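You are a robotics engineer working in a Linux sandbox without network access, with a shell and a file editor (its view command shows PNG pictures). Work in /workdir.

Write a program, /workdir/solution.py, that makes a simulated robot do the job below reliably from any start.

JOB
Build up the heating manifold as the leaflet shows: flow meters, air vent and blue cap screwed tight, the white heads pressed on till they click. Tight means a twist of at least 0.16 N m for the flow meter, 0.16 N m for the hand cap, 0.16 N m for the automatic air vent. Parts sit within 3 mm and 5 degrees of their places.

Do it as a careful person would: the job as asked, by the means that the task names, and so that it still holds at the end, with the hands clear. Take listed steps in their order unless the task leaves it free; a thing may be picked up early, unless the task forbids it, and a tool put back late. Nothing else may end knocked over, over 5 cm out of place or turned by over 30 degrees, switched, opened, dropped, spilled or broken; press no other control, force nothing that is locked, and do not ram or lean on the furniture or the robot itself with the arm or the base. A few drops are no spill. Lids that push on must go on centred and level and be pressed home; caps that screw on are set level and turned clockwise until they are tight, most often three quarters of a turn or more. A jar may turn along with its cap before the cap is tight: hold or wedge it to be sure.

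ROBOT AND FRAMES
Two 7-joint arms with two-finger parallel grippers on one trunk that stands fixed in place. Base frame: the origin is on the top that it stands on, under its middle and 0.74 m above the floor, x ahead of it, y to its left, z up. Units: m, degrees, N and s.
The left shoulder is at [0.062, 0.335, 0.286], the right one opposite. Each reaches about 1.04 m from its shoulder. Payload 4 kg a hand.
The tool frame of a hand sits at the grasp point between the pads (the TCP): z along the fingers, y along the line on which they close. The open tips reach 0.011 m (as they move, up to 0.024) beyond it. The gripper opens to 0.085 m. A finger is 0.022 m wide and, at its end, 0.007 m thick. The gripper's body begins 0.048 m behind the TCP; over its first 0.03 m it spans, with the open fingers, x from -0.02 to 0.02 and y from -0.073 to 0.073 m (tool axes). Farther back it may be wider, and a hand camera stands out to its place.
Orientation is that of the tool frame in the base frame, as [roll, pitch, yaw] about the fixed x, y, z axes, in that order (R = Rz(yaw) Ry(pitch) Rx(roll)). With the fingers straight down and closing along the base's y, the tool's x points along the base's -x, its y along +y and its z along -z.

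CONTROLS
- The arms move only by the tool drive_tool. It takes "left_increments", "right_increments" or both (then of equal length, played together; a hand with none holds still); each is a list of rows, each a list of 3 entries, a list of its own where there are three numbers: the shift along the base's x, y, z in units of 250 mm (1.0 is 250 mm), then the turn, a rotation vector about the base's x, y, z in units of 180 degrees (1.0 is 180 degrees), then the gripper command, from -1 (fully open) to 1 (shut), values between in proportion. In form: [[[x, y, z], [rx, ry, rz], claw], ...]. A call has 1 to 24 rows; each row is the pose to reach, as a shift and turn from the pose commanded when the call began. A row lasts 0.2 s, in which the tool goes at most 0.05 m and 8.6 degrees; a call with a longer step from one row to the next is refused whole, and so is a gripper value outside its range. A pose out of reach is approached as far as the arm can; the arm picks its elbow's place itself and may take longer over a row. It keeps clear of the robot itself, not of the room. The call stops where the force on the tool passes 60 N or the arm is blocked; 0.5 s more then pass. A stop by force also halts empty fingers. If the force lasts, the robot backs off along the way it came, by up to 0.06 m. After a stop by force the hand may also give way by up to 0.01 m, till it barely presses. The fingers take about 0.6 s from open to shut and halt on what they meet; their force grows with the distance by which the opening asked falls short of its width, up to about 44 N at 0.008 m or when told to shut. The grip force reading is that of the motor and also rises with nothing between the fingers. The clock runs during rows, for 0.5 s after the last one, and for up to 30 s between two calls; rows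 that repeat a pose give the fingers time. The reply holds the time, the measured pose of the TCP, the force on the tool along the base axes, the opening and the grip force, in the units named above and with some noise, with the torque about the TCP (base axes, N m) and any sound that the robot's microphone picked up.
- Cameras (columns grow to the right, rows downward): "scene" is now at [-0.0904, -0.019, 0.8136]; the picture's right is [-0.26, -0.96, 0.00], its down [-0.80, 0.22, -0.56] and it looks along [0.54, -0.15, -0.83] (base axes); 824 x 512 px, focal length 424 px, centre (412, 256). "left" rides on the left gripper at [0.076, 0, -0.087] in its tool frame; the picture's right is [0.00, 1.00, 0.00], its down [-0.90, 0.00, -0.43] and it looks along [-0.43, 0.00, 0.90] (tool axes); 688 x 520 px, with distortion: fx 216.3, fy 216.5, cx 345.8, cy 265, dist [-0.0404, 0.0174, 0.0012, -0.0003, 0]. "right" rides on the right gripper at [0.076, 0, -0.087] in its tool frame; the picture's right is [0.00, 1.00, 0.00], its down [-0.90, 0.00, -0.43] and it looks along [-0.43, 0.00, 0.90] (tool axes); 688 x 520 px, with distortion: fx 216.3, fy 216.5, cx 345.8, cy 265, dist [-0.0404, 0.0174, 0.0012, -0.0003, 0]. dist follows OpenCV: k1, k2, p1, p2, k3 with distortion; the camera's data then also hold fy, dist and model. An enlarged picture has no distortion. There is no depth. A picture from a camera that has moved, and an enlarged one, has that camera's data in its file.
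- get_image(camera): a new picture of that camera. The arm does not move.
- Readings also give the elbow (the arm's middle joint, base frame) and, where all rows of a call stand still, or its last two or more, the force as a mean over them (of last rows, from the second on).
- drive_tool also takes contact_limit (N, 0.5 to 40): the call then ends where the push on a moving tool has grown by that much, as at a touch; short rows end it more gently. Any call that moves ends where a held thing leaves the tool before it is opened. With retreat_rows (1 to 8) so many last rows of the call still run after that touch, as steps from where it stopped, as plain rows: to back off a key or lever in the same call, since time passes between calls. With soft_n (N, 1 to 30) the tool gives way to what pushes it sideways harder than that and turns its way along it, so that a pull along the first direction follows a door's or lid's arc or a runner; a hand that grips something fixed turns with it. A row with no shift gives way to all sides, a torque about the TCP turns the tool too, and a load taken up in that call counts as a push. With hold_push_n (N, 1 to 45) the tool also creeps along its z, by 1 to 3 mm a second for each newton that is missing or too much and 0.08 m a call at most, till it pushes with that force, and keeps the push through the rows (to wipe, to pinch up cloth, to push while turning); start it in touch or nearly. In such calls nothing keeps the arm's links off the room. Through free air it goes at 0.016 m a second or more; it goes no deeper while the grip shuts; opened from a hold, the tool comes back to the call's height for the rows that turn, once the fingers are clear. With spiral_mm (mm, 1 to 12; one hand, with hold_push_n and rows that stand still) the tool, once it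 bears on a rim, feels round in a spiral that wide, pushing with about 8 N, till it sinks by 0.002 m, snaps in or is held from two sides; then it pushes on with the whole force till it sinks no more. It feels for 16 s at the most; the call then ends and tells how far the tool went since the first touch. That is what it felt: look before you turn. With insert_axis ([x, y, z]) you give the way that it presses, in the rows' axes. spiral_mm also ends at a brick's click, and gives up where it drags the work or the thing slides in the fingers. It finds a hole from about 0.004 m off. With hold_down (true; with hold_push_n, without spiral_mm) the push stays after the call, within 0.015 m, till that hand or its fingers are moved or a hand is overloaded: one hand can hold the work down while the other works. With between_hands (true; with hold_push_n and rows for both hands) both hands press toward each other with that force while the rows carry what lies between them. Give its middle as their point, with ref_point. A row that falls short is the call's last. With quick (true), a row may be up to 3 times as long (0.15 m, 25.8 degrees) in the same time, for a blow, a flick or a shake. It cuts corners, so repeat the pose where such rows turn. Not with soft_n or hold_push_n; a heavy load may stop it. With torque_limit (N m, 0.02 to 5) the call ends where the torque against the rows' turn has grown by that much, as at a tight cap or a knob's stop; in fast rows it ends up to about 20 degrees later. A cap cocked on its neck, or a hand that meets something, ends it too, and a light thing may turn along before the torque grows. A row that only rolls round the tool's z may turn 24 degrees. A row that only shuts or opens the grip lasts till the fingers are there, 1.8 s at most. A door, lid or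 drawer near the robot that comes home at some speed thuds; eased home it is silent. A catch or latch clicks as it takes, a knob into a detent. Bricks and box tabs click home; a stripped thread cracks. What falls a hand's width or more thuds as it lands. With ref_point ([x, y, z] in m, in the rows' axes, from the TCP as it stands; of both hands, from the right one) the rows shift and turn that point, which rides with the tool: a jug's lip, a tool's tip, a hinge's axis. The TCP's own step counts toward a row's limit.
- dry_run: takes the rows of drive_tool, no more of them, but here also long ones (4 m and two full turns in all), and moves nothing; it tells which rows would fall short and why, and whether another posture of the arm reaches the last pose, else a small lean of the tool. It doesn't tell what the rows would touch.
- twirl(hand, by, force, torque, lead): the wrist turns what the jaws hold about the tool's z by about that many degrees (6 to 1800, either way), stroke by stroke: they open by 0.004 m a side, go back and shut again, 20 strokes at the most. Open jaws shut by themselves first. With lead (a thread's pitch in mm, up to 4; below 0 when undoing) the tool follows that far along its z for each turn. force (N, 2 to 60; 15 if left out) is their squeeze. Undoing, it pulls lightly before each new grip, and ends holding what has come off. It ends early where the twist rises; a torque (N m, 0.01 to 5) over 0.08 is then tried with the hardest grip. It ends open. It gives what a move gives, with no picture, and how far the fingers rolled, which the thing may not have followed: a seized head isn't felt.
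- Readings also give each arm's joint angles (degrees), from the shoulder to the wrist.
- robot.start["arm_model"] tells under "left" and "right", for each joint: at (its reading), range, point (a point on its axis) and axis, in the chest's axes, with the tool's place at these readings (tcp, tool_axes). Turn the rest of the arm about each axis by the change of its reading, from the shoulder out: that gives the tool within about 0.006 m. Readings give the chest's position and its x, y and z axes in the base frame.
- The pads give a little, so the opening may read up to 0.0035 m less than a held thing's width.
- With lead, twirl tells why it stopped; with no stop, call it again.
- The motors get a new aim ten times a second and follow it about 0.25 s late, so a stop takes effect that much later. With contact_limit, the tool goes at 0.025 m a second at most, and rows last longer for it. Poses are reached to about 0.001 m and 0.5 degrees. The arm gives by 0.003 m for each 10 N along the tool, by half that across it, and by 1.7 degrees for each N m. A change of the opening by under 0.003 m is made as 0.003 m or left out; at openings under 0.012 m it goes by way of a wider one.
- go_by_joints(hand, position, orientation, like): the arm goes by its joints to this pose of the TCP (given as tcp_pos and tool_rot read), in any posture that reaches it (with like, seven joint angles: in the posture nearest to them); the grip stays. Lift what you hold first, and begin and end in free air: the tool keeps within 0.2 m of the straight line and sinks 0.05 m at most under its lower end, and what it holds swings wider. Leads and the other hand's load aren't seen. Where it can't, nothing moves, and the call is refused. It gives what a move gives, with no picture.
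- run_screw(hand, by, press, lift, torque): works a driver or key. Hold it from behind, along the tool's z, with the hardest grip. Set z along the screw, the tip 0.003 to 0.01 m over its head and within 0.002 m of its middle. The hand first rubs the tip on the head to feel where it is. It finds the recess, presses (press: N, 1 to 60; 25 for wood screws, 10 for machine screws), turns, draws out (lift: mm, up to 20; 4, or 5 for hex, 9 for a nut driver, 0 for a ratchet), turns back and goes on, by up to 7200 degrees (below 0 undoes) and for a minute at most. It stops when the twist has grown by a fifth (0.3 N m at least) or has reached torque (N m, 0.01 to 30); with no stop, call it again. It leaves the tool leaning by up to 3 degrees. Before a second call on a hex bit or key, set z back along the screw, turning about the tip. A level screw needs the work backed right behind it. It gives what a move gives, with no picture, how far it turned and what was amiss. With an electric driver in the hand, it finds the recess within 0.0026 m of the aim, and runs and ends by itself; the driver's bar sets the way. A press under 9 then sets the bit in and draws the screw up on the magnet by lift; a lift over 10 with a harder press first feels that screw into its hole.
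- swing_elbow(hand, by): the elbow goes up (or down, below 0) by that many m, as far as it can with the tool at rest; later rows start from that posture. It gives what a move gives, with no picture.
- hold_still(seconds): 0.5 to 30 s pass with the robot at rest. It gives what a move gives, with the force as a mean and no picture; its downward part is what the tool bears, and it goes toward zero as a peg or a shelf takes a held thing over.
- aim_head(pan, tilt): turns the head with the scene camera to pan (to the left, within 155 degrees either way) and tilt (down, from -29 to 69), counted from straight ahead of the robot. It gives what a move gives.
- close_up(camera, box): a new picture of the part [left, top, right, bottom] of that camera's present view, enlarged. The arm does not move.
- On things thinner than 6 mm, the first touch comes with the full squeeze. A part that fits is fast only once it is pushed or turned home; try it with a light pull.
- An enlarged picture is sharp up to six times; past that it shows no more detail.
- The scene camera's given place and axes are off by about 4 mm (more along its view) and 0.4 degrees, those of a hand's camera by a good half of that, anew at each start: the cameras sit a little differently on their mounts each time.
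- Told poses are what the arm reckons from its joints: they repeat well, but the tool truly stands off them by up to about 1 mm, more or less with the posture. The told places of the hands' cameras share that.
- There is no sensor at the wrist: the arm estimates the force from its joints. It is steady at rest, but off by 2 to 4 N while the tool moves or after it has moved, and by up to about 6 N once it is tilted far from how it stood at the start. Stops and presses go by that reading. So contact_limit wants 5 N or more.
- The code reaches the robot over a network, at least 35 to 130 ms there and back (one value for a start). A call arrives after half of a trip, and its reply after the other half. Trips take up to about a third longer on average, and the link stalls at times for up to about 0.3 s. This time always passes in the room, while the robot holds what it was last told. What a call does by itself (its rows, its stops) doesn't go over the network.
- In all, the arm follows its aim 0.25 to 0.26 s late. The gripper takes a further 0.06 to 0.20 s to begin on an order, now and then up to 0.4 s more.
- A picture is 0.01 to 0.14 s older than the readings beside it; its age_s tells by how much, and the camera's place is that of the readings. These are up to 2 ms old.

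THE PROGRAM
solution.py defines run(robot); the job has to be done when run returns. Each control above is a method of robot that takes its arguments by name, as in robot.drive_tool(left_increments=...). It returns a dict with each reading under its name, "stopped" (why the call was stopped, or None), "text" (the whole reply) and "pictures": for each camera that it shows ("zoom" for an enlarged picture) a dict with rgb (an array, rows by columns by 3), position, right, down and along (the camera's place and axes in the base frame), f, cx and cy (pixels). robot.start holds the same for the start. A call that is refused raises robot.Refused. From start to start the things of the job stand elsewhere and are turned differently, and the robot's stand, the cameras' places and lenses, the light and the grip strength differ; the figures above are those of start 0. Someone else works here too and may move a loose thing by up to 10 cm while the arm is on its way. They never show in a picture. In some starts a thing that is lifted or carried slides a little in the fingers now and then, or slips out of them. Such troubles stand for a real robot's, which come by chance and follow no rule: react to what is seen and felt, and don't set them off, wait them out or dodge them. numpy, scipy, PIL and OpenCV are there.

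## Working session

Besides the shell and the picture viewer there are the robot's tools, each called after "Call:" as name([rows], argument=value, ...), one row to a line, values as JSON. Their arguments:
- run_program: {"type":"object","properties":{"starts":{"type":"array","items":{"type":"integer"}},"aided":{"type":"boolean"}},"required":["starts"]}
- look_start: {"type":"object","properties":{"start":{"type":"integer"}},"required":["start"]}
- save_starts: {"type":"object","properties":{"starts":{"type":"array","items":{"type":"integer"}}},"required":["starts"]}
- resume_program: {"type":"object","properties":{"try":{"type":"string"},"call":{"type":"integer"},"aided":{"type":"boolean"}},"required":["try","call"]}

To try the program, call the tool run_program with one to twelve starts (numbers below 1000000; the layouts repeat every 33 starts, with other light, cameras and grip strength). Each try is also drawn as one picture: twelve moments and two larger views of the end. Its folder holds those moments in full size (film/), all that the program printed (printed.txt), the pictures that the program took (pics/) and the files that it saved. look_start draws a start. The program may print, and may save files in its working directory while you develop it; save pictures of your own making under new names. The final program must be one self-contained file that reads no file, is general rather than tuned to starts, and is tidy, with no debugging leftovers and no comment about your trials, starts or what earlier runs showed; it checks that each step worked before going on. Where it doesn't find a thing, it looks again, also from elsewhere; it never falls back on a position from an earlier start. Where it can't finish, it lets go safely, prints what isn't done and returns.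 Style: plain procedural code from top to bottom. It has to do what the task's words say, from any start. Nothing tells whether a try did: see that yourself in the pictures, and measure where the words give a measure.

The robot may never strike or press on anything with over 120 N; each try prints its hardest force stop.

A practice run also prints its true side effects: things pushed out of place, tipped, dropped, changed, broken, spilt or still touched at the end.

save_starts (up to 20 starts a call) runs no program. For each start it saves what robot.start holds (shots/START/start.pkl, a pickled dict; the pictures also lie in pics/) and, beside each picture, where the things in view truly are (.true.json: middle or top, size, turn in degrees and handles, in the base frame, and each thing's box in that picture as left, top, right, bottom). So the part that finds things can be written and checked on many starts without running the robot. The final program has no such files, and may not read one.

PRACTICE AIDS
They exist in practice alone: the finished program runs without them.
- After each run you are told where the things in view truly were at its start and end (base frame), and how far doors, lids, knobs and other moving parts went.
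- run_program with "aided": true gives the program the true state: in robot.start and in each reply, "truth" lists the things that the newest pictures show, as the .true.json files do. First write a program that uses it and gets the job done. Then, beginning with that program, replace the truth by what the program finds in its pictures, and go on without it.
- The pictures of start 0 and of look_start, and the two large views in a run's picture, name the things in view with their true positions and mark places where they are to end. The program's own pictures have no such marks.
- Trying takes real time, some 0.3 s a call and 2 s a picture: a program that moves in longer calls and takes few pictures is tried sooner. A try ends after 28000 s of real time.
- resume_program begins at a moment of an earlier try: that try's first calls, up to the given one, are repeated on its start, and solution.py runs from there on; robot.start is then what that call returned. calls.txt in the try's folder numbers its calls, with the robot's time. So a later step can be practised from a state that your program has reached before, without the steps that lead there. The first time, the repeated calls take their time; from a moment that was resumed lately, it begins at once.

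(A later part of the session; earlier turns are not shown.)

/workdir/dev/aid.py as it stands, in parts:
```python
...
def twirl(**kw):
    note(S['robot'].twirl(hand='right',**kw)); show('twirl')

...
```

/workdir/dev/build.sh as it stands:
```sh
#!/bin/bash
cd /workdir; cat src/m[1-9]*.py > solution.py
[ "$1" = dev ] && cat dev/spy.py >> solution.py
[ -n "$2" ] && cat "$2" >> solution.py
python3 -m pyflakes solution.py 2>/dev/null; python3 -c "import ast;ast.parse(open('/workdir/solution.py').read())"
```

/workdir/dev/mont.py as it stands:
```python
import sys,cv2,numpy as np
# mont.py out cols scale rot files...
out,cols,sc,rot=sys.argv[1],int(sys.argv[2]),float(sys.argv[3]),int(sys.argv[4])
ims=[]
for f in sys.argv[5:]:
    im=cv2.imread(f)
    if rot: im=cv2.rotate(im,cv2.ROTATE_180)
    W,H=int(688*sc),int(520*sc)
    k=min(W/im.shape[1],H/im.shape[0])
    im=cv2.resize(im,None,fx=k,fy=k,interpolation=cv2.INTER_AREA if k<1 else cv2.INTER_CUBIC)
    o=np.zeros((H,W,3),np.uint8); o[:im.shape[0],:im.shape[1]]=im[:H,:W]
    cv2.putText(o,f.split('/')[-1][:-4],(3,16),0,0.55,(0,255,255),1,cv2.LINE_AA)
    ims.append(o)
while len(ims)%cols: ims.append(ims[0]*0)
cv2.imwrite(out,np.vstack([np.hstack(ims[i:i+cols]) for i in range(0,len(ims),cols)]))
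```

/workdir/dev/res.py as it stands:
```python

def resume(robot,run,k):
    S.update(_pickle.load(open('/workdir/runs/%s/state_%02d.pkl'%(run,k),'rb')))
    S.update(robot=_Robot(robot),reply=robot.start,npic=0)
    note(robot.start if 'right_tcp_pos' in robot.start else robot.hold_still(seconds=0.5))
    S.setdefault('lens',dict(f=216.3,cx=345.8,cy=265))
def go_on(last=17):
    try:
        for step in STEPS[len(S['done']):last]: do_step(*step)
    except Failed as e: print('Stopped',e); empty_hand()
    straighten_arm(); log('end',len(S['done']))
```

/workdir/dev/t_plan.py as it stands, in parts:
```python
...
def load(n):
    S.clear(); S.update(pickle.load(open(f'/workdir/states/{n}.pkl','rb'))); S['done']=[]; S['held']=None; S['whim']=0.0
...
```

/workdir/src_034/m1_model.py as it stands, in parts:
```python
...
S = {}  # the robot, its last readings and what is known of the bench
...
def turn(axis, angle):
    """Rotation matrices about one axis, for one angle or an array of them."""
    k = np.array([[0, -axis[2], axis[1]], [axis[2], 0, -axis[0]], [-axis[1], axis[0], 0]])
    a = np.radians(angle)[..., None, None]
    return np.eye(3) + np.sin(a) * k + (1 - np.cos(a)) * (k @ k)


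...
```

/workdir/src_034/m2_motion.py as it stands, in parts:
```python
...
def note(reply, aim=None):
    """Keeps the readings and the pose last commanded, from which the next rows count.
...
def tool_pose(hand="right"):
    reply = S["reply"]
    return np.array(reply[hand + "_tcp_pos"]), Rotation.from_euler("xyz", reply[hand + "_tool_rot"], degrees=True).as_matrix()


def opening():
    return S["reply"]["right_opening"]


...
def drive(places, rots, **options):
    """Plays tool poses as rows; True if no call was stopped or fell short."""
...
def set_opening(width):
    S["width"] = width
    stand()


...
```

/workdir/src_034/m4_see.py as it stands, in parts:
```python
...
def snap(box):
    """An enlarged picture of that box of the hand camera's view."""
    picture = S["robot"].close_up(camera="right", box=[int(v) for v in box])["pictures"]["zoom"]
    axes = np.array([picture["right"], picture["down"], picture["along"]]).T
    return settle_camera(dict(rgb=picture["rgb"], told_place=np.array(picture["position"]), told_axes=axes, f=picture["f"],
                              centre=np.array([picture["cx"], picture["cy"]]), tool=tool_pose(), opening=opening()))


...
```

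```bash
cd /workdir && grep -h "twirl" runs/034_start*/log.txt | cut -c1-330 | head -40
```

```text
 305.2    #161 twirl by=1800 force=15 torque=0.25 lead=1.5 [460.  -79.4 130.5] F [0.6, 0.8, -0.4] w 0.0444  ['fingers rolled: 770.0', 'strokes: 5']
 364.9    #162 twirl by=1800 force=15 torque=0.25 lead=1.5 [460.  -79.5 129.6] F [1.2, 1.5, -0.2] w 0.0437 the twist at the wrist rose to the torque asked for ['fingers rolled: 143.0', 'strokes: 3']
 487.2    #210 twirl by=1800 force=15 torque=0.25 lead=1.5 [517.7 -78.4 134.8] F [4.5, 3.0, -0.4] w 0.0844 the twist at the wrist rose to the torque asked for ['fingers rolled: 902.0', 'strokes: 7']
 665.6    #252 twirl by=1800 force=15 torque=0.25 lead=1.5 [572.  -80.9 129.7] F [3.4, 2.2, 1.2] w 0.0444 the twist at the wrist rose to the torque asked for ['fingers rolled: 892.0', 'strokes: 7']
 978.7    #378 twirl by=1800 force=15 torque=0.25 lead=1.5 [630.1 -78.6 146.4] F [2.2, 0.3, 0.0] w 0.0507  ['fingers rolled: 740.0', 'strokes: 5']
1039.7    #379 twirl by=1800 force=15 torque=0.25 lead=1.5 [629.5 -78.8 145.4] F [1.1, 0.9, 0.7] w 0.0507 the twist at the wrist rose to the torque asked for ['fingers rolled: 182.0', 'strokes: 4']
1242.0    #482 twirl by=1800 force=15 torque=0.25 lead=1.5 [ 518.7 -164.   106.5] F [2.0, 1.5, -0.1] w 0.0474  ['fingers rolled: 770.0', 'strokes: 5']
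1302.7    #483 twirl by=1800 force=15 torque=0.25 lead=1.5 [ 517.2 -164.5  105.5] F [1.2, -0.8, -0.7] w 0.0474 the twist at the wrist rose to the torque asked for ['fingers rolled: 143.0', 'strokes: 3']
 320.2    #171 twirl by=1800 force=15 torque=0.25 lead=1.5 [460.6 -80.1 130.9] F [-0.1, 1.0, 0.3] w 0.0443  ['fingers rolled: 770.0', 'strokes: 5']
 379.7    #172 twirl by=1800 force=15 torque=0.25 lead=1.5 [460.5 -79.7 131. ] F [0.4, 0.8, 1.1] w 0.0443 the twist at the wrist rose to the torque asked for ['fingers rolled: 144.0', 'strokes: 3']
 498.1    #219 twirl by=1800 force=15 torque=0.25 lead=1.5 [518.  -79.7 131.5] F [-1.0, -1.2, 0.7] w 0.0443  ['fingers rolled: 760.0', 'strokes: 5']
 557.1    #220 twirl by=1800 force=15 torque=0.25 lead=1.5 [518.3 -79.9 130.5] F [0.0, -0.1, 0.0] w 0.0443 the twist at the wrist rose to the torque asked for ['fingers rolled: 144.0', 'strokes: 3']
 673.4    #267 twirl by=1800 force=15 torque=0.25 lead=1.5 [576.4 -79.4 129.1] F [0.1, 0.3, 0.1] w 0.0443  ['fingers rolled: 930.0', 'strokes: 6']
 745.9    #268 twirl by=1800 force=15 torque=0.25 lead=1.5 [576.6 -79.2 129.2] F [0.3, -1.4, 0.3] w 0.0443 the twist at the wrist rose to the torque asked for ['fingers rolled: 2.0', 'strokes: 2']
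 963.0    #383 twirl by=1800 force=15 torque=0.25 lead=1.5 [634.7 -79.4 148.1] F [-0.5, -0.8, 0.1] w 0.0508  ['fingers rolled: 890.0', 'strokes: 6']
1026.5    #384 twirl by=1800 force=15 torque=0.25 lead=1.5 [634.6 -79.5 148.2] F [0.2, -0.5, 0.4] w 0.0508 the twist at the wrist rose to the torque asked for ['fingers rolled: 22.0', 'strokes: 2']
1241.0    #501 twirl by=1800 force=15 torque=0.25 lead=1.5 [ 519.4 -159.6  108.4] F [0.1, -1.4, -0.3] w 0.0473  ['fingers rolled: 760.0', 'strokes: 5']
1301.4    #502 twirl by=1800 force=15 torque=0.25 lead=1.5 [ 519.2 -158.7  108.1] F [-0.5, 0.3, 0.0] w 0.0464 the twist at the wrist rose to the torque asked for ['fingers rolled: 143.0', 'strokes: 3']
 308.4    #157 twirl by=1800 force=15 torque=0.25 lead=1.5 [459.7 -80.  132.7] F [-2.5, 0.9, 2.3] w 0.0443  ['fingers rolled: 770.0', 'strokes: 5']
 368.0    #158 twirl by=1800 force=15 torque=0.25 lead=1.5 [459.7 -80.3 133.1] F [-3.1, -0.8, 3.6] w 0.0443 the twist at the wrist rose to the torque asked for ['fingers rolled: 143.0', 'strokes: 3']
 482.4    #205 twirl by=1800 force=15 torque=0.25 lead=1.5 [518.8 -79.1 132.5] F [-2.4, 0.4, 2.3] w 0.0443  ['fingers rolled: 760.0', 'strokes: 5']
 542.4    #206 twirl by=1800 force=15 torque=0.25 lead=1.5 [518.6 -78.9 132. ] F [-3.0, 0.1, 1.3] w 0.0436 the twist at the wrist rose to the torque asked for ['fingers rolled: 296.0', 'strokes: 4']
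 647.7    #242 twirl by=1800 force=15 torque=0.25 lead=1.5 [576.3 -79.4 131.5] F [-2.0, 1.3, 1.8] w 0.0443 the twist at the wrist rose to the torque asked for ['fingers rolled: 892.0', 'strokes: 7']
 928.0    #356 twirl by=1800 force=15 torque=0.25 lead=1.5 [634.5 -78.6 150.1] F [-3.3, -0.2, 0.4] w 0.0508  ['fingers rolled: 730.0', 'strokes: 5']
 987.8    #357 twirl by=1800 force=15 torque=0.25 lead=1.5 [634.3 -78.5 149.7] F [-1.3, -2.3, 2.6] w 0.0508 the twist at the wrist rose to the torque asked for ['fingers rolled: 192.0', 'strokes: 4']
1156.1    #448 twirl by=1800 force=15 torque=0.25 lead=1.5 [ 519.2 -159.1  109.1] F [-1.8, 1.1, 0.8] w 0.0472  ['fingers rolled: 760.0', 'strokes: 5']
1216.5    #449 twirl by=1800 force=15 torque=0.25 lead=1.5 [ 519.1 -157.8  108.7] F [-1.8, 1.1, 1.7] w 0.0472 the twist at the wrist rose to the torque asked for ['fingers rolled: 151.0', 'strokes: 3']
 344.0    #175 twirl by=1800 force=15 torque=0.25 lead=1.5 [459.5 -79.9 130.8] F [0.8, -1.5, 0.6] w 0.0445  ['fingers rolled: 770.0', 'strokes: 5']
 403.9    #176 twirl by=1800 force=15 torque=0.25 lead=1.5 [459.6 -79.9 129.3] F [-1.1, -1.1, -1.2] w 0.0445 the twist at the wrist rose to the torque asked for ['fingers rolled: 143.0', 'strokes: 3']
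 525.7    #223 twirl by=1800 force=15 torque=0.25 lead=1.5 [517.9 -79.3 130.9] F [-0.2, -1.7, -1.6] w 0.0441  ['fingers rolled: 760.0', 'strokes: 5']
 585.8    #224 twirl by=1800 force=15 torque=0.25 lead=1.5 [517.4 -79.8 130.2] F [0.3, -2.0, -1.0] w 0.0445 the twist at the wrist rose to the torque asked for ['fingers rolled: 144.0', 'strokes: 3']
 712.9    #272 twirl by=1800 force=15 torque=0.25 lead=1.5 [575.6 -78.6 130.1] F [-0.4, -0.9, 0.6] w 0.0445 the twist at the wrist rose to the torque asked for ['fingers rolled: 892.0', 'strokes: 7']
 997.5    #386 twirl by=1800 force=15 torque=0.25 lead=1.5 [633.4 -79.6 146.7] F [1.6, -0.9, -2.2] w 0.0503  ['fingers rolled: 730.0', 'strokes: 5']
1057.9    #387 twirl by=1800 force=15 torque=0.25 lead=1.5 [633.9 -78.9 147. ] F [0.0, -1.4, -0.2] w 0.0503 the twist at the wrist rose to the torque asked for ['fingers rolled: 180.0', 'strokes: 4']
1261.9    #491 twirl by=1800 force=15 torque=0.25 lead=1.5 [ 518.1 -159.5  107.3] F [1.3, -1.0, -0.8] w 0.0476  ['fingers rolled: 770.0', 'strokes: 5']
1322.0    #492 twirl by=1800 force=15 torque=0.25 lead=1.5 [ 517.6 -159.4  107.5] F [1.1, 0.2, -0.1] w 0.0472 the twist at the wrist rose to the torque asked for ['fingers rolled: 143.0', 'strokes: 3']
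 322.9    #168 twirl by=1800 force=15 torque=0.25 lead=1.5 [ 508.9 -130.4  130.5] F [1.6, -1.4, -1.9] w 0.0445  ['fingers rolled: 760.0', 'strokes: 5']
 382.3    #169 twirl by=1800 force=15 torque=0.25 lead=1.5 [ 509.7 -131.1  130.3] F [0.8, -1.2, -0.1] w 0.0445 the twist at the wrist rose to the torque asked for ['fingers rolled: 143.0', 'strokes: 3']
 501.6    #216 twirl by=1800 force=15 torque=0.25 lead=1.5 [ 567.6 -131.6  130.6] F [2.4, -1.0, 1.3] w 0.0445 the twist at the wrist rose to the torque asked for ['fingers rolled: 892.0', 'strokes: 7']
 673.9    #264 twirl by=1800 force=15 torque=0.25 lead=1.5 [ 625.8 -130.6  128.4] F [-0.9, 1.1, 0.6] w 0.0445  ['fingers rolled: 920.0', 'strokes: 6']
```

```bash
cd /workdir && ls runs/034_start11 | head -40; grep -h felt runs/034_start11/log.txt | cut -c1-100; sed -n 205,216p runs/034_start11/calls.txt | cut -c1-250; cat runs/034_start11/printed.txt | head
```

```text
calls.txt
film
film.png
log.txt
pics
printed.txt
snaps.pkl
solution.py
state_00.pkl
state_01.pkl
state_02.pkl
state_03.pkl
state_04.pkl
state_05.pkl
state_06.pkl
state_07.pkl
state_08.pkl
state_09.pkl
state_10.pkl
state_11.pkl
state_12.pkl
state_13.pkl
state_14.pkl
state_15.pkl
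state_16.pkl
 130.5 felt ('seat bush', 'red', 1) [11.8  1.1]
 174.6 felt ('seat bush', 'red', 2) [11.8  1.2]
 224.7 felt ('seat bush', 'red', 3) [9.6 1.1]
 398.3 felt ('flow meter', 'red', 1) [1.3 1.3]
 598.4 felt ('flow meter', 'red', 2) [1.3 1.3]
 754.3 felt ('flow meter', 'red', 3) [1.4 1.4]
 800.9 felt ('lock ring', 'red', 1) [1.3 1.3]
 850.9 felt ('lock ring', 'red', 2) [1.4 1.3]
 901.2 felt ('lock ring', 'red', 3) [1.4 1.1]
1083.3 felt ('air vent', 'red', 4) [0.7 0.7]
1121.8 felt ('valve insert', 'blue', 1) [ 0.5 -0.1]
1180.2 felt ('valve insert', 'blue', 2) [ 0.6 -0.2]
1214.3 felt ('valve insert', 'blue', 3) [0.5 0. ]
1336.2 felt ('hand cap', 'blue', 2) [1.2 1.2]
1425.3 felt ('actuator head', 'blue', 1) [1.3 1.1]
1523.2 felt ('actuator head', 'blue', 3) [1.7 1.1]
1554.8 felt ('thermometer', 'blue', 4) [0.7 0.6]
205 479.4 s drive_tool
206 483.9 s drive_tool
207 484.8 s drive_tool
208 486.4 s drive_tool
209 487.2 s drive_tool
210 589.9 s twirl
211 591.5 s drive_tool
212 592.3 s drive_tool
213 593.7 s drive_tool
214 594.7 s drive_tool
215 597.4 s drive_tool
216 598.4 s drive_tool
```

```bash
cd /workdir && grep -h twirl runs/03[14]_start*/log.txt | grep -oE "w 0\.[0-9]+" | awk '{print substr($2,1,4)}' | sort | uniq -c; grep -h "twirl" runs/0[23]*_start*/log.txt 2>/dev/null| grep -E "w 0\.0[6-8]" | cut -c1-250
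```

```text
     66 0.04
     17 0.05
      1 0.06
      1 0.08
 475.4    #188 twirl by=1800 force=15 torque=0.25 lead=1.5 [504.5 -93.4 129.6] F [1.6, -2.3, 1.4] w 0.066 the twist at the wrist rose to the torque asked for ['fingers rolled: 151.0', 'strokes: 3']
 487.2    #210 twirl by=1800 force=15 torque=0.25 lead=1.5 [517.7 -78.4 134.8] F [4.5, 3.0, -0.4] w 0.0844 the twist at the wrist rose to the torque asked for ['fingers rolled: 902.0', 'strokes: 7']
```

```bash
cd /workdir && grep -n "twirl" runs/034_start9/log.txt | cut -c1-200 | head -3; grep -n "==" runs/034_start9/log.txt | head -6
cat > dev/x_tq.py <<'EOF'
exec(open('/workdir/dev/res.py').read())
def run(robot):
    resume(robot,'034_start9',3)
    def step(a,n):
        for i in range(n):
            place,rot=S['aim']
            drive([place]*3,[rot@turn(Z,a)]*3)
            r=S['reply']
            print('%.1f yaw %.2f T %s w %.4f z %.1f'%(a,r['right_tool_rot'][2],r['right_ft_torque'],opening(),r['right_tcp_pos'][2]*1e3),[l for l in r['text'].split('\n') if 'heard' in l],r['stopped'])
    set_opening(0); print(S['reply']['right_ft_torque'],S['reply']['right_grasp_force'])
    step(-1.0,8); step(-4.0,6); step(4.0,6); step(2.0,30)
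    set_opening(0.044)
EOF
dev/build.sh dev dev/x_tq.py
```

```text
85: 324.1    #172 twirl by=1800 force=15 torque=0.25 lead=1.5 [ 444.6 -143.5  129.3] F [-0.1, 0.4, 0.4] w 0.0445  ['fingers rolled: 780.0', 'strokes: 5']
86: 383.6    #173 twirl by=1800 force=15 torque=0.25 lead=1.5 [ 444.6 -143.2  129.8] F [-0.9, -0.1, -2.1] w 0.0445 the twist at the wrist rose to the torque asked for ['fingers rolled: 119.0', 'stroke
107: 475.0    #209 twirl by=1800 force=15 torque=0.25 lead=1.5 [ 502.4 -144.1  129.8] F [-1.2, 0.5, -1.1] w 0.0445  ['fingers rolled: 760.0', 'strokes: 5']
5:  55.0 == ('seat bush', 'red', 1) call 33
19: 119.4 == ('seat bush', 'red', 2) call 57
40: 179.8 == ('seat bush', 'red', 3) call 93
61: 240.6 == ('flow meter', 'red', 1) call 130
89: 416.6 == ('flow meter', 'red', 2) call 178
111: 567.4 == ('flow meter', 'red', 3) call 215
```

Call:
resume_program(try="034_start9", call=173, aided=true)

```text
start 9: the program ran to its end; ended at 470 s after 52 calls; force stops 0; side effects: none; picture: runs/035_start9/film.png
truly, at the start (base frame, m): heating manifold middle [0.508, -0.185, 0.053], turned -1.0 degrees; seat bush middle [0.561, -0.4, 0.009], turned 116.0 degrees; lock ring middle [0.47, -0.34, 0.006], turned -121.0 degrees; valve insert middle [0.545, -0.347, 0.011], turned -86.0 degrees; seat bush middle [0.257, -0.343, 0.009], turned 169.0 degrees; lock ring middle [0.313, -0.345, 0.006], turned 85.0 degrees; valve insert middle [0.736, -0.342, 0.011], turned -176.0 degrees; seat bush middle [0.744, -0.108, 0.009], turned 118.0 degrees; lock ring middle [0.385, -0.377, 0.006], turned -141.0 degrees; valve insert middle [0.686, -0.232, 0.011], turned 123.0 degrees; dial thermometer middle [0.788, -0.243, 0.016], turned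 175.0 degrees; flow meter middle [0.317, -0.145, 0.013], turned -82.0 degrees; flow meter middle [0.323, -0.406, 0.013], turned 59.0 degrees; flow meter middle [0.373, -0.314, 0.013], turned -139.0 degrees; actuator head middle [0.609, -0.329, 0.019], turned -3.0 degrees; actuator head middle [0.804, -0.162, 0.019], turned 63.0 degrees
truly, at the end (base frame, m): heating manifold middle [0.508, -0.185, 0.053], turned -1.0 degrees; seat bush middle [0.445, -0.144, 0.098], turned 122.0 degrees; lock ring middle [0.47, -0.34, 0.006], turned -121.0 degrees; valve insert middle [0.545, -0.347, 0.011], turned -86.0 degrees; seat bush middle [0.561, -0.146, 0.098], turned 123.0 degrees; lock ring middle [0.313, -0.345, 0.006], turned 85.0 degrees; valve insert middle [0.736, -0.342, 0.011], turned -176.0 degrees; seat bush middle [0.503, -0.145, 0.098], turned 142.0 degrees; lock ring middle [0.385, -0.377, 0.006], turned -141.0 degrees; valve insert middle [0.686, -0.232, 0.011], turned 123.0 degrees; dial thermometer middle [0.788, -0.243, 0.016], turned 175.0 degrees; flow meter middle [0.317, -0.145, 0.013], turned -82.0 degrees; flow meter middle [0.323, -0.406, 0.013], turned 59.0 degrees; flow meter middle [0.445, -0.144, 0.126], turned -83.0 degrees; actuator head middle [0.609, -0.329, 0.019], turned -3.0 degrees; actuator head middle [0.804, -0.162, 0.019], turned 63.0 degrees
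, -0.24, 0.05] w 0.0296 z 130.2 [] None
-4.0 yaw -70.50 T [-0.04, -0.25, 0.05] w 0.0296 z 130.2 [] None
-4.0 yaw -66.30 T [-0.28, 0.05, 0.17] w 0.0296 z 130.2 [] None
-4.0 yaw -62.20 T [-0.3, 0.14, 0.17] w 0.0296 z 130.3 [] None
4.0 yaw -66.10 T [-0.03, -0.28, 0.03] w 0.0296 z 130.2 [] None
4.0 yaw -70.00 T [0.01, -0.27, 0.04] w 0.0296 z 130.2 [] None
4.0 yaw -74.00 T [-0.04, -0.19, 0.16] w 0.0296 z 130.2 [] None
4.0 yaw -78.00 T [-0.11, -0.13, 0.14] w 0.0296 z 130.2 [] None
4.0 yaw -81.90 T [-0.01, -0.26, 0.08] w 0.0296 z 130.2 [] None
4.0 yaw -85.90 T [-0.15, -0.11, 0.16] w 0.0296 z 130.1 [] None
2.0 yaw -87.80 T [-0.15, -0.01, 0.31] w 0.0296 z 130.1 [] None
2.0 yaw -89.60 T [-0.09, -0.01, 0.33] w 0.0296 z 130.1 [] None
2.0 yaw -91.60 T [-0.07, -0.16, 0.31] w 0.0296 z 130.1 [] None
2.0 yaw -93.60 T [-0.06, -0.09, 0.23] w 0.0296 z 130.1 [] None
2.0 yaw -95.40 T [0.02, -0.13, 0.24] w 0.0296 z 130.1 [] None
2.0 yaw -97.40 T [-0.06, -0.1, 0.29] w 0.0296 z 130.1 [] None
2.0 yaw -99.40 T [0.05, -0.36, 0.51] w 0.0296 z 130.1 [] None
2.0 yaw -101.00 T [0.09, -0.04, 0.64] w 0.0300 z 130.1 [] None
2.0 yaw -103.40 T [-0.02, -0.07, 0.6] w 0.0300 z 130.1 [] None
2.0 yaw -105.10 T [-0.12, 0.03, 0.38] w 0.0300 z 130.1 [] None
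2.0 yaw -107.30 T [-0.21, -0.23, 0.55] w 0.0300 z 130.1 [] None
2.0 yaw -109.70 T [-0.24, 0.09, 0.52] w 0.0300 z 130.1 [] None
2.0 yaw -111.90 T [-0.09, -0.06, 0.24] w 0.0296 z 129.9 [] None
2.0 yaw -113.70 T [-0.04, -0.15, 0.3] w 0.0296 z 130.0 [] None
2.0 yaw -115.30 T [0.01, -0.06, 0.47] w 0.0296 z 130.0 [] None
2.0 yaw -117.10 T [-0.17, -0.14, 0.49] w 0.0296 z 130.0 [] None
2.0 yaw -119.00 T [-0.24, -0.2, 0.58] w 0.0296 z 130.0 [] None
2.0 yaw -120.90 T [0.0, 0.0, 0.64] w 0.0296 z 130.0 [] None
2.0 yaw -123.20 T [-0.1, 0.07, 0.59] w 0.0300 z 130.2 [] None
2.0 yaw -125.10 T [0.02, -0.07, 0.67] w 0.0300 z 130.2 [] None
2.0 yaw -127.40 T [-0.08, -0.11, 0.43] w 0.0300 z 130.1 [] None
2.0 yaw -129.30 T [-0.05, -0.07, 0.43] w 0.0300 z 130.1 [] None
2.0 yaw -131.60 T [-0.22, -0.09, 0.37] w 0.0300 z 130.1 [] None
2.0 yaw -133.50 T [-0.06, -0.22, 0.34] w 0.0296 z 130.2 [] None
2.0 yaw -135.70 T [-0.03, -0.15, 0.33] w 0.0296 z 130.2 [] None
2.0 yaw -137.40 T [-0.04, -0.09, 0.42] w 0.0296 z 130.2 [] None
2.0 yaw -139.40 T [-0.17, -0.34, 0.48] w 0.0293 z 130.2 [] None
2.0 yaw -141.10 T [-0.11, -0.31, 0.59] w 0.0296 z 130.2 [] None
2.0 yaw -143.20 T [0.0, -0.24, 0.84] w 0.0296 z 130.1 [] None
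2.0 yaw -145.40 T [-0.09, -0.23, 0.56] w 0.0300 z 130.1 [] None
```

```bash
cd /workdir; head -16 runs/035_start9/printed.txt | cut -c1-120
```

```text
[0.0, -0.15, 0.07] 42.0
-1.0 yaw -93.70 T [-0.01, -0.11, -0.26] w 0.0296 z 130.1 [] None
-1.0 yaw -92.70 T [-0.11, -0.25, -0.24] w 0.0296 z 130.1 [] None
-1.0 yaw -91.60 T [0.0, -0.32, -0.2] w 0.0296 z 130.1 [] None
-1.0 yaw -90.60 T [-0.02, -0.23, -0.14] w 0.0296 z 130.1 [] None
-1.0 yaw -89.50 T [0.04, -0.15, -0.15] w 0.0296 z 130.1 [] None
-1.0 yaw -88.50 T [-0.06, -0.14, -0.21] w 0.0296 z 130.1 [] None
-1.0 yaw -87.50 T [-0.05, -0.08, -0.11] w 0.0296 z 130.1 [] None
-1.0 yaw -86.70 T [-0.01, 0.02, -0.19] w 0.0296 z 130.1 [] None
-4.0 yaw -82.50 T [0.09, -0.12, -0.08] w 0.0296 z 130.2 [] None
-4.0 yaw -78.20 T [-0.01, -0.01, -0.07] w 0.0296 z 130.2 [] None
-4.0 yaw -74.50 T [0.05, -0.24, 0.05] w 0.0296 z 130.2 [] None
-4.0 yaw -70.50 T [-0.04, -0.25, 0.05] w 0.0296 z 130.2 [] None
-4.0 yaw -66.30 T [-0.28, 0.05, 0.17] w 0.0296 z 130.2 [] None
-4.0 yaw -62.20 T [-0.3, 0.14, 0.17] w 0.0296 z 130.3 [] None
4.0 yaw -66.10 T [-0.03, -0.28, 0.03] w 0.0296 z 130.2 [] None
```

```bash
cd /workdir && cat > /tmp/a.py <<'EOF'
import pickle,sys,numpy as np
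f=open(sys.argv[1]+'/snaps.pkl','rb')
last={}
while True:
    try: s=pickle.load(f)
    except EOFError: break
    for t in s['S']['truth']:
        if t['centre'][2]>0.07 or 'manifold' in t['name']:
            key=(t['name'],tuple(np.round(np.array(t['centre'][:2])/0.03).astype(int)))
            v=(np.round(np.array(t['centre'])*1e3,1).tolist(),{k:t[k] for k in t if k not in('name','centre','box','size','boxes')})
            if last.get(key)!=v and sys.argv[2] in t['name']: print(s['n'],t['name'],v)
            last[key]=v
EOF
python3 /tmp/a.py runs/034_start9 "flow meter" | cut -c1-220 | head -20; python3 /tmp/a.py runs/034_start9 "manifold" | cut -c1-220 | head -20
```

```text
38 flow meter ([444.0, -144.0, 155.0], {'yaw': -83.0, 'tilt': 0, 'foot_top_z': [0.128, 0.182]})
39 flow meter ([445.0, -144.0, 126.0], {'yaw': -77.0, 'tilt': 0, 'foot_top_z': [0.099, 0.153]})
44 flow meter ([502.0, -145.0, 156.0], {'yaw': -84.0, 'tilt': 0, 'foot_top_z': [0.128, 0.183]})
45 flow meter ([502.0, -145.0, 126.0], {'yaw': -76.0, 'tilt': 0, 'foot_top_z': [0.099, 0.153]})
45 flow meter ([444.0, -144.0, 126.0], {'yaw': -77.0, 'tilt': 0, 'foot_top_z': [0.099, 0.153]})
52 flow meter ([560.0, -145.0, 155.0], {'yaw': -75.0, 'tilt': 0, 'foot_top_z': [0.128, 0.182]})
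53 flow meter ([560.0, -145.0, 126.0], {'yaw': -68.0, 'tilt': 0, 'foot_top_z': [0.099, 0.153]})
73 flow meter ([560.0, -146.0, 126.0], {'yaw': -68.0, 'tilt': 0, 'foot_top_z': [0.099, 0.153]})
85 flow meter ([561.0, -146.0, 126.0], {'yaw': -68.0, 'tilt': 0, 'foot_top_z': [0.099, 0.153]})
85 flow meter ([503.0, -145.0, 126.0], {'yaw': -76.0, 'tilt': 0, 'foot_top_z': [0.099, 0.153]})
85 flow meter ([445.0, -144.0, 126.0], {'yaw': -77.0, 'tilt': 0, 'foot_top_z': [0.099, 0.153]})
1 heating manifold ([508.0, -185.0, 53.0], {'yaw': -1.0, 'tilt': 0, 'foot_top_z': [0.0, 0.106]})
```

```bash
cd /workdir && cat > dev/turns.py <<'EOF'
import pickle,sys,glob,numpy as np
for d in sorted(glob.glob('/workdir/runs/%s_start*'%sys.argv[1])):
    f=open(d+'/snaps.pkl','rb'); out=[]; pend=[]
    while True:
        try: s=pickle.load(f)
        except EOFError: break
        T=s['S']['truth']
        for p in list(pend):
            for t in T:
                if t['name']==p['name'] and np.linalg.norm(np.array(t['centre'][:2])-p['centre'][:2])<0.012 and 0.02<p['centre'][2]-t['centre'][2]<0.04:
                    m=[u for u in T if 'manifold' in u['name']]
                    out.append('%s %+d'%(p['name'].split()[-1],(t['yaw']-p['yaw']-((m[0]['yaw']-p['m']) if m and p['m'] is not None else 0)+180)%360-180)); pend.remove(p); break
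        if 'manifold_stayed' in s['by']:
            m=[u for u in T if 'manifold' in u['name']]
            for t in T:
                if any(k in t['name'] for k in('flow meter','vent','cap')) and t['centre'][2]>0.11 and np.linalg.norm(np.array(t['centre'][:2])-s['tool'][0][:2])<0.01 and s['S']['held']['kind'] in t['name']:
                    pend.append(dict(t,m=m[0]['yaw'] if m else None))
    print(d.split('/')[-1],out)
EOF
python3 dev/turns.py 03[14]
```

```text
031_start0 ['meter +0', 'meter +8', 'meter +6']
031_start1 ['meter +7', 'meter -11', 'meter +5', 'cap +1']
031_start14 ['meter +6', 'meter +8', 'meter -9']
031_start7 ['meter -13', 'meter +4', 'meter +4']
034_start11 ['meter +5', 'meter +4', 'meter +3']
034_start14 ['meter +6', 'meter +11', 'meter -12']
034_start17 ['meter +3', 'meter -169', 'meter +7']
034_start3 ['meter +5', 'meter +7', 'meter +3']
034_start8 ['meter +11', 'meter +3', 'meter -4']
034_start9 ['meter +6', 'meter +8', 'meter +7']
```

```bash
cd /workdir && grep -n "twirl" runs/034_start9/log.txt | cut -c1-100; cat > dev/x_tq.py <<'EOF'
exec(open('/workdir/dev/res.py').read())
def run(robot):
    resume(robot,'034_start9',3)
    for tq in (None,0.25,0.25,0.3,0.35,0.4,0.5,0.7,1.0,2.0):
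        if tq: r=note(S['robot'].twirl(hand='right',by=90,force=15,torque=tq,lead=1.5))
        else: r=S['reply']
        snap((0,0,688,516))
        p=tool_pose()[0]
        print(tq,[l[:60] for l in r['text'].split('\n') if l.startswith(('heard','fingers r','strokes','stopped'))],'w',opening(),[(t['name'][-8:],t['yaw'],t['centre']) for t in S['truth'] if 'manif' in t['name'] or (np.linalg.norm(np.array(t['centre'][:2])-p[:2])<0.01 and 'bush' not in t['name'] and 'insert' not in t['name'])])
EOF
dev/build.sh dev dev/x_tq.py
```

```text
85: 324.1    #172 twirl by=1800 force=15 torque=0.25 lead=1.5 [ 444.6 -143.5  129.3] F [-0.1, 0.4, 0
86: 383.6    #173 twirl by=1800 force=15 torque=0.25 lead=1.5 [ 444.6 -143.2  129.8] F [-0.9, -0.1, 
107: 475.0    #209 twirl by=1800 force=15 torque=0.25 lead=1.5 [ 502.4 -144.1  129.8] F [-1.2, 0.5, 
108: 534.1    #210 twirl by=1800 force=15 torque=0.25 lead=1.5 [ 502.5 -143.9  130.3] F [-0.2, 0.3, 
135: 644.7    #255 twirl by=1800 force=15 torque=0.25 lead=1.5 [ 560.2 -144.6  129.6] F [-0.1, 2.1, 
201: 925.7    #368 twirl by=1800 force=15 torque=0.25 lead=1.5 [ 617.6 -145.7  147. ] F [-0.8, -0.2,
202: 985.8    #369 twirl by=1800 force=15 torque=0.25 lead=1.5 [ 619.  -144.5  146.4] F [1.0, 0.2, -
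256:1146.7    #460 twirl by=1800 force=15 torque=0.25 lead=1.5 [ 501.2 -224.   108. ] F [0.7, -0.2, 
257:1207.0    #461 twirl by=1800 force=15 torque=0.25 lead=1.5 [ 501.6 -224.3  107.6] F [-0.3, 1.0, 
```

Call:
resume_program(try="034_start9", call=173, aided=true)

```text
start 9: the program ran to its end; ended at 533 s after 19 calls; force stops 0; side effects: none; picture: runs/036_start9/film.png
truly, at the start (base frame, m): heating manifold middle [0.508, -0.185, 0.053], turned -1.0 degrees; seat bush middle [0.561, -0.4, 0.009], turned 116.0 degrees; lock ring middle [0.47, -0.34, 0.006], turned -121.0 degrees; valve insert middle [0.545, -0.347, 0.011], turned -86.0 degrees; seat bush middle [0.257, -0.343, 0.009], turned 169.0 degrees; lock ring middle [0.313, -0.345, 0.006], turned 85.0 degrees; valve insert middle [0.736, -0.342, 0.011], turned -176.0 degrees; seat bush middle [0.744, -0.108, 0.009], turned 118.0 degrees; lock ring middle [0.385, -0.377, 0.006], turned -141.0 degrees; valve insert middle [0.686, -0.232, 0.011], turned 123.0 degrees; dial thermometer middle [0.788, -0.243, 0.016], turned 175.0 degrees; flow meter middle [0.317, -0.145, 0.013], turned -82.0 degrees; flow meter middle [0.323, -0.406, 0.013], turned 59.0 degrees; flow meter middle [0.373, -0.314, 0.013], turned -139.0 degrees; actuator head middle [0.609, -0.329, 0.019], turned -3.0 degrees; actuator head middle [0.804, -0.162, 0.019], turned 63.0 degrees
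truly, at the end (base frame, m): heating manifold middle [0.508, -0.185, 0.053], turned -1.0 degrees; lock ring middle [0.47, -0.34, 0.006], turned -121.0 degrees; valve insert middle [0.545, -0.347, 0.011], turned -86.0 degrees; seat bush middle [0.561, -0.146, 0.098], turned 123.0 degrees; lock ring middle [0.313, -0.345, 0.006], turned 85.0 degrees; seat bush middle [0.503, -0.145, 0.098], turned 142.0 degrees; lock ring middle [0.385, -0.377, 0.006], turned -141.0 degrees; dial thermometer middle [0.788, -0.243, 0.016], turned 175.0 degrees; flow meter middle [0.317, -0.145, 0.013], turned -82.0 degrees; flow meter middle [0.323, -0.406, 0.013], turned 59.0 degrees; flow meter middle [0.445, -0.144, 0.126], turned -83.0 degrees; actuator head middle [0.609, -0.329, 0.019], turned -3.0 degrees; actuator head middle [0.804, -0.162, 0.019], turned 63.0 degrees; hand cap middle [0.673, -0.4, 0.014], turned 148.0 degrees; automatic air vent middle [0.689, -0.295, 0.017], turned -80.0 degrees; heating manifold leaflet middle [0.522, 0.019, 0.203], turned 0.0 degrees
None ['fingers rolled: 119.0', 'strokes: 3', 'stopped: the twist at the wrist rose to the torque asked for'] w 0.0445 [('manifold', -1.0, [0.508, -0.185, 0.053]), ('ow meter', -77.0, [0.445, -0.144, 0.126]), (' leaflet', 0.0, [0.522, 0.019, 0.203])]
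0.25 ['fingers rolled: 1.0', 'strokes: 2', 'stopped: the twist at the wrist rose to the torque asked for'] w 0.0445 [('manifold', -1.0, [0.508, -0.185, 0.053]), ('ow meter', -82.0, [0.445, -0.144, 0.126]), (' leaflet', 0.0, [0.522, 0.019, 0.203])]
0.25 ['fingers rolled: 2.0', 'strokes: 2', 'stopped: the twist at the wrist rose to the torque asked for'] w 0.0445 [('manifold', -1.0, [0.508, -0.185, 0.053]), ('ow meter', -80.0, [0.445, -0.144, 0.126]), (' leaflet', 0.0, [0.522, 0.019, 0.203])]
0.3 ['fingers rolled: 1.0', 'strokes: 2', 'stopped: the twist at the wrist rose to the torque asked for'] w 0.0445 [('manifold', -1.0, [0.508, -0.185, 0.053]), ('ow meter', -80.0, [0.445, -0.144, 0.126]), (' leaflet', 0.0, [0.522, 0.019, 0.203])]
0.35 ['fingers rolled: 1.0', 'strokes: 2', 'stopped: the twist at the wrist rose to the torque asked for'] w 0.0445 [('manifold', -1.0, [0.508, -0.185, 0.053]), ('ow meter', -82.0, [0.445, -0.144, 0.126]), (' leaflet', 0.0, [0.522, 0.019, 0.203])]
0.4 ['fingers rolled: 2.0', 'strokes: 2', 'stopped: the twist at the wrist rose to the torque asked for'] w 0.0445 [('manifold', -1.0, [0.508, -0.185, 0.053]), ('ow meter', -81.0, [0.445, -0.144, 0.126])]
0.5 ['fingers rolled: 2.0', 'strokes: 2', 'stopped: the twist at the wrist rose to the torque asked for'] w 0.0441 [('manifold', -1.0, [0.508, -0.185, 0.053]), ('ow meter', -81.0, [0.445, -0.144, 0.126]), (' leaflet', 0.0, [0.522, 0.019, 0.203])]
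0.7 ['fingers rolled: 90.0', 'strokes: 2'] w 0.0445 [('manifold', -1.0, [0.508, -0.185, 0.053]), ('ow meter', -83.0, [0.445, -0.144, 0.126]), (' leaflet', 0.0, [0.522, 0.019, 0.203])]
1.0 ['fingers rolled: 90.0', 'strokes: 2'] w 0.0445 [('manifold', -1.0, [0.508, -0.185, 0.053]), ('ow meter', -83.0, [0.445, -0.144, 0.126]), (' leaflet', 0.0, [0.522, 0.019, 0.203])]
2.0 ['fingers rolled: 90.0', 'strokes: 2'] w 0.0445 [('manifold', -1.0, [0.508, -0.185, 0.053]), ('ow meter', -83.0, [0.445, -0.144, 0.126]), (' leaflet', 0.0, [0.522, 0.019, 0.203])]
```

Call:
resume_program(try="034_start9", call=461, aided=true)

```text
start 9: the program ran to its end; ended at 1370 s after 19 calls; force stops 0; side effects: none; picture: runs/037_start9/film.png
truly, at the start (base frame, m): heating manifold middle [0.508, -0.185, 0.053], turned -1.0 degrees; seat bush middle [0.561, -0.4, 0.009], turned 116.0 degrees; lock ring middle [0.47, -0.34, 0.006], turned -121.0 degrees; valve insert middle [0.545, -0.347, 0.011], turned -86.0 degrees; seat bush middle [0.257, -0.343, 0.009], turned 169.0 degrees; lock ring middle [0.313, -0.345, 0.006], turned 85.0 degrees; valve insert middle [0.736, -0.342, 0.011], turned -176.0 degrees; seat bush middle [0.744, -0.108, 0.009], turned 118.0 degrees; lock ring middle [0.385, -0.377, 0.006], turned -141.0 degrees; valve insert middle [0.686, -0.232, 0.011], turned 123.0 degrees; dial thermometer middle [0.788, -0.243, 0.016], turned 175.0 degrees; flow meter middle [0.317, -0.145, 0.013], turned -82.0 degrees; flow meter middle [0.323, -0.406, 0.013], turned 59.0 degrees; flow meter middle [0.373, -0.314, 0.013], turned -139.0 degrees; actuator head middle [0.609, -0.329, 0.019], turned -3.0 degrees; actuator head middle [0.804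, -0.162, 0.019], turned 63.0 degrees
truly, at the end (base frame, m): heating manifold middle [0.508, -0.185, 0.053], turned -1.0 degrees; lock ring middle [0.445, -0.143, 0.123], turned -116.0 degrees; valve insert middle [0.443, -0.224, 0.073], turned -80.0 degrees; lock ring middle [0.561, -0.145, 0.123], turned 97.0 degrees; valve insert middle [0.56, -0.225, 0.073], turned 176.0 degrees; lock ring middle [0.502, -0.145, 0.123], turned -136.0 degrees; dial thermometer middle [0.788, -0.243, 0.016], turned 175.0 degrees; flow meter middle [0.561, -0.145, 0.126], turned -68.0 degrees; flow meter middle [0.503, -0.145, 0.126], turned -76.0 degrees; flow meter middle [0.445, -0.144, 0.126], turned -77.0 degrees; actuator head middle [0.609, -0.329, 0.019], turned -3.0 degrees; actuator head middle [0.804, -0.162, 0.019], turned 63.0 degrees; hand cap middle [0.501, -0.225, 0.087], turned 154.0 degrees; automatic air vent middle [0.619, -0.146, 0.129], turned -57.0 degrees; heating manifold leaflet middle [0.522, 0.019, 0.203], turned 0.0 degrees; electric cross screwdriver middle [0.293, 0.441, 0.159], turned 180.0 degrees
None ['fingers rolled: 143.0', 'strokes: 3', 'stopped: the twist at the wrist rose to the torque asked for'] w 0.0464 [('manifold', -1.0, [0.508, -0.185, 0.053]), ('hand cap', 156.0, [0.501, -0.225, 0.087])]
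0.25 ['fingers rolled: 2.0', 'strokes: 2', 'stopped: the twist at the wrist rose to the torque asked for'] w 0.0471 [('manifold', -1.0, [0.508, -0.185, 0.053]), ('hand cap', 156.0, [0.501, -0.225, 0.087])]
0.25 ['fingers rolled: 1.0', 'strokes: 2', 'stopped: the twist at the wrist rose to the torque asked for'] w 0.0471 [('manifold', -1.0, [0.508, -0.185, 0.053]), ('hand cap', 156.0, [0.501, -0.225, 0.087]), (' leaflet', 0.0, [0.522, 0.019, 0.203])]
0.3 ['fingers rolled: 2.0', 'strokes: 2', 'stopped: the twist at the wrist rose to the torque asked for'] w 0.0464 [('manifold', -1.0, [0.508, -0.185, 0.053]), ('hand cap', 155.0, [0.501, -0.225, 0.087]), (' leaflet', 0.0, [0.522, 0.019, 0.203])]
0.35 ['fingers rolled: 1.0', 'strokes: 2', 'stopped: the twist at the wrist rose to the torque asked for'] w 0.0471 [('manifold', -1.0, [0.508, -0.185, 0.053]), ('hand cap', 155.0, [0.501, -0.225, 0.087]), (' leaflet', 0.0, [0.522, 0.019, 0.203])]
0.4 ['fingers rolled: 2.0', 'strokes: 2', 'stopped: the twist at the wrist rose to the torque asked for'] w 0.0471 [('manifold', -1.0, [0.508, -0.185, 0.053]), ('hand cap', 155.0, [0.501, -0.225, 0.087]), (' leaflet', 0.0, [0.522, 0.019, 0.203])]
0.5 ['fingers rolled: 2.0', 'strokes: 2', 'stopped: the twist at the wrist rose to the torque asked for'] w 0.0471 [('manifold', -1.0, [0.508, -0.185, 0.053]), ('hand cap', 155.0, [0.501, -0.225, 0.087]), (' leaflet', 0.0, [0.522, 0.019, 0.203])]
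0.7 ['fingers rolled: 70.0', 'strokes: 3', 'stopped: the twist at the wrist rose to the torque asked for'] w 0.0471 [('manifold', -1.0, [0.508, -0.185, 0.053]), ('hand cap', 157.0, [0.501, -0.225, 0.087]), (' leaflet', 0.0, [0.522, 0.019, 0.203])]
1.0 ['fingers rolled: 90.0', 'strokes: 2'] w 0.0471 [('manifold', -1.0, [0.508, -0.185, 0.053]), ('hand cap', 154.0, [0.501, -0.225, 0.087]), (' leaflet', 0.0, [0.522, 0.019, 0.203])]
2.0 ['fingers rolled: 90.0', 'strokes: 2'] w 0.0471 [('manifold', -1.0, [0.508, -0.185, 0.053]), ('hand cap', 154.0, [0.501, -0.225, 0.087]), (' leaflet', 0.0, [0.522, 0.019, 0.203])]
```

```bash
cd /workdir; for s in 3 8; do grep -B7 -A6 "fingers missed" runs/034_start$s/log.txt | cut -c1-210; echo; done; cat dev/pic.sh
```

```text
  37.6 mount [0.1, 2.22, -1.56, 0.0, -0.0, 0.05] manifold [ 518.7 -118.8    0. ] -0.08 bench [ 850.2 -387.4    0. ] -0.08
  57.4 survey 17 of 17 head@[-271.   87.] t90; head@[-157.  181.] t90; meter@[-400.  138.] t101; thermometer@[-134.  261.] t0; ring@[-335.  123.] t0; meter@[-498.   90.] t101; cap@[-140.  119.] t0; meter@[-589.
  57.4 == ('seat bush', 'red', 1) call 33
  87.6 port red 1 origin [ 518.8 -118.9    0. ] truth-est [-0.8 -1.   0. ]
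  90.6 look bush@[-268.  157.] t0 -> bush@[-268.  156.] t0 q0.93 s0.83 truth-est [-0.8 -1.4  0.5] tilt 0/0 pic 16
  90.6 grip then None w 16 cost 0.2 margin 9.8 gap 7 lean 0 call 37
  96.8    #40 drive contact=12 [ 582.  -231.2   33.3] F [1.1, 0.4, -1.0] w 0.03  
 103.7 FAILED the fingers missed the seat bush call 42 pic 17
 125.3 survey 17 of 17 head@[-157.  181.] t90; head@[-271.   87.] t90; thermometer@[-134.  261.] t0; meter@[-400.  139.] t101; ring@[-335.  123.] t0; meter@[-589.  191.] t101; ring@[-511.  236.] t0; cap@[-140. 
 149.3 port red 1 origin [ 518.4 -118.9    0. ] truth-est [-0.4 -1.   0. ]
 152.4 look bush@[-299.  154.] t0 -> bush@[-299.  154.] t0 q0.92 s0.85 truth-est [-1.5 -1.5  0.5] tilt 0/0 pic 27
 152.4 grip then None w 16 cost 0.3 margin 9.0 gap 7 lean 0 call 64
 156.6    #67 drive contact=12 [ 551.  -233.9   33.4] F [1.5, -2.2, 1.2] w 0.03  
 162.4 picked True w 0.0156

1048.2    #373 drive contact=7 [ 684.  -130.5  182.1] F [1.9, -1.0, -0.1] w 0.0 touch 
1052.3 felt ('air vent', 'red', 4) [-0.8 -0.8]
1052.3 == ('valve insert', 'blue', 1) call 374
1055.9 port blue 1 origin [ 570.  -172.5    0. ] truth-est [-1.   1.5  0. ]
1058.1 look insert@[-352.  103.] t0 -> insert@[-352.  103.] t0 q0.93 s0.85 truth-est [-0.2  0.9  0. ] tilt 0/0 pic 74
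1058.1 grip then None w 16 cost 0.0 margin 17.7 gap 7 lean 0 call 378
1061.6    #381 drive contact=12 [ 548.  -336.8   32.8] F [1.7, -0.1, -0.8] w 0.03  
1068.6 FAILED the fingers missed the valve insert call 383 pic 75
1087.8 survey 7 of 7 head@[-131.  228.] t90; head@[-232.  130.] t90; thermometer@[-140.  154.] t0; insert@[-285.  109.] t0; cap@[-79. 347.] t0; insert@[-493.  230.] t0; insert@[-311.   51.] t0
1109.6 port blue 1 origin [ 569.7 -172.8    0. ] truth-est [-0.7  1.8  0. ]
1111.9 look insert@[-311.   51.] t0 -> insert@[-311.   50.] t0 q0.94 s0.85 truth-est [-0.2  1.6  0. ] tilt 0/0 pic 85
1111.9 grip then None w 16 cost 0.2 margin 17.7 gap 7 lean 0 call 405
1115.2    #408 drive contact=12 [ 589.4 -389.3   33.4] F [2.2, -1.2, -1.5] w 0.03  
1120.8 picked True w 0.0156

#!/bin/bash
# pic.sh run cols scale n n n ... -> /tmp/m.png (n = ordinal of zoom picture as logged)
r=$1; c=$2; s=$3; shift 3; f=""
for n in "$@"; do f="$f $(ls -v /workdir/runs/$r/pics/*_zoom.png | sed -n ${n}p)"; done
python3 /workdir/dev/mont.py /tmp/m.png $c $s 0 $f
```

```bash
cd /workdir && python3 dev/mont.py /tmp/m.png 2 0.5 0 $(ls -v runs/034_start3/pics/*_zoom.png | sed -n '16p;17p') $(ls -v runs/034_start8/pics/*_zoom.png | sed -n '74p;75p'); cat > /tmp/a.py <<'EOF'
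import pickle,sys,numpy as np
for run,ns,name in (('034_start3',(16,17,18),'bush'),('034_start8',(74,75,76),'insert')):
    f=open('/workdir/runs/'+run+'/snaps.pkl','rb')
    while True:
        try: s=pickle.load(f)
        except EOFError: break
        if s['n'] in ns: print(s['n'],s['by'][-3:],[t['centre'] for t in s['S']['truth'] if name in t['name']])
EOF
python3 /tmp/a.py
```

```text
16 ['snap_points', 'snap', 'call'] [[0.289, -0.08, 0.009], [0.344, -0.204, 0.009], [0.581, -0.233, 0.009]]
17 ['snap_points', 'snap', 'call'] [[0.289, -0.08, 0.009], [0.344, -0.204, 0.009], [0.581, -0.233, 0.009]]
18 ['survey', 'snap', 'call'] [[0.289, -0.08, 0.009], [0.344, -0.204, 0.009], [0.55, -0.235, 0.009]]
74 ['snap_points', 'snap', 'call'] [[0.406, -0.209, 0.011], [0.589, -0.388, 0.011], [0.548, -0.336, 0.011]]
75 ['snap_points', 'snap', 'call'] [[0.406, -0.209, 0.011], [0.589, -0.388, 0.011], [0.548, -0.336, 0.011]]
76 ['survey', 'snap', 'call'] [[0.406, -0.209, 0.011], [0.589, -0.388, 0.011], [0.615, -0.33, 0.011]]
```

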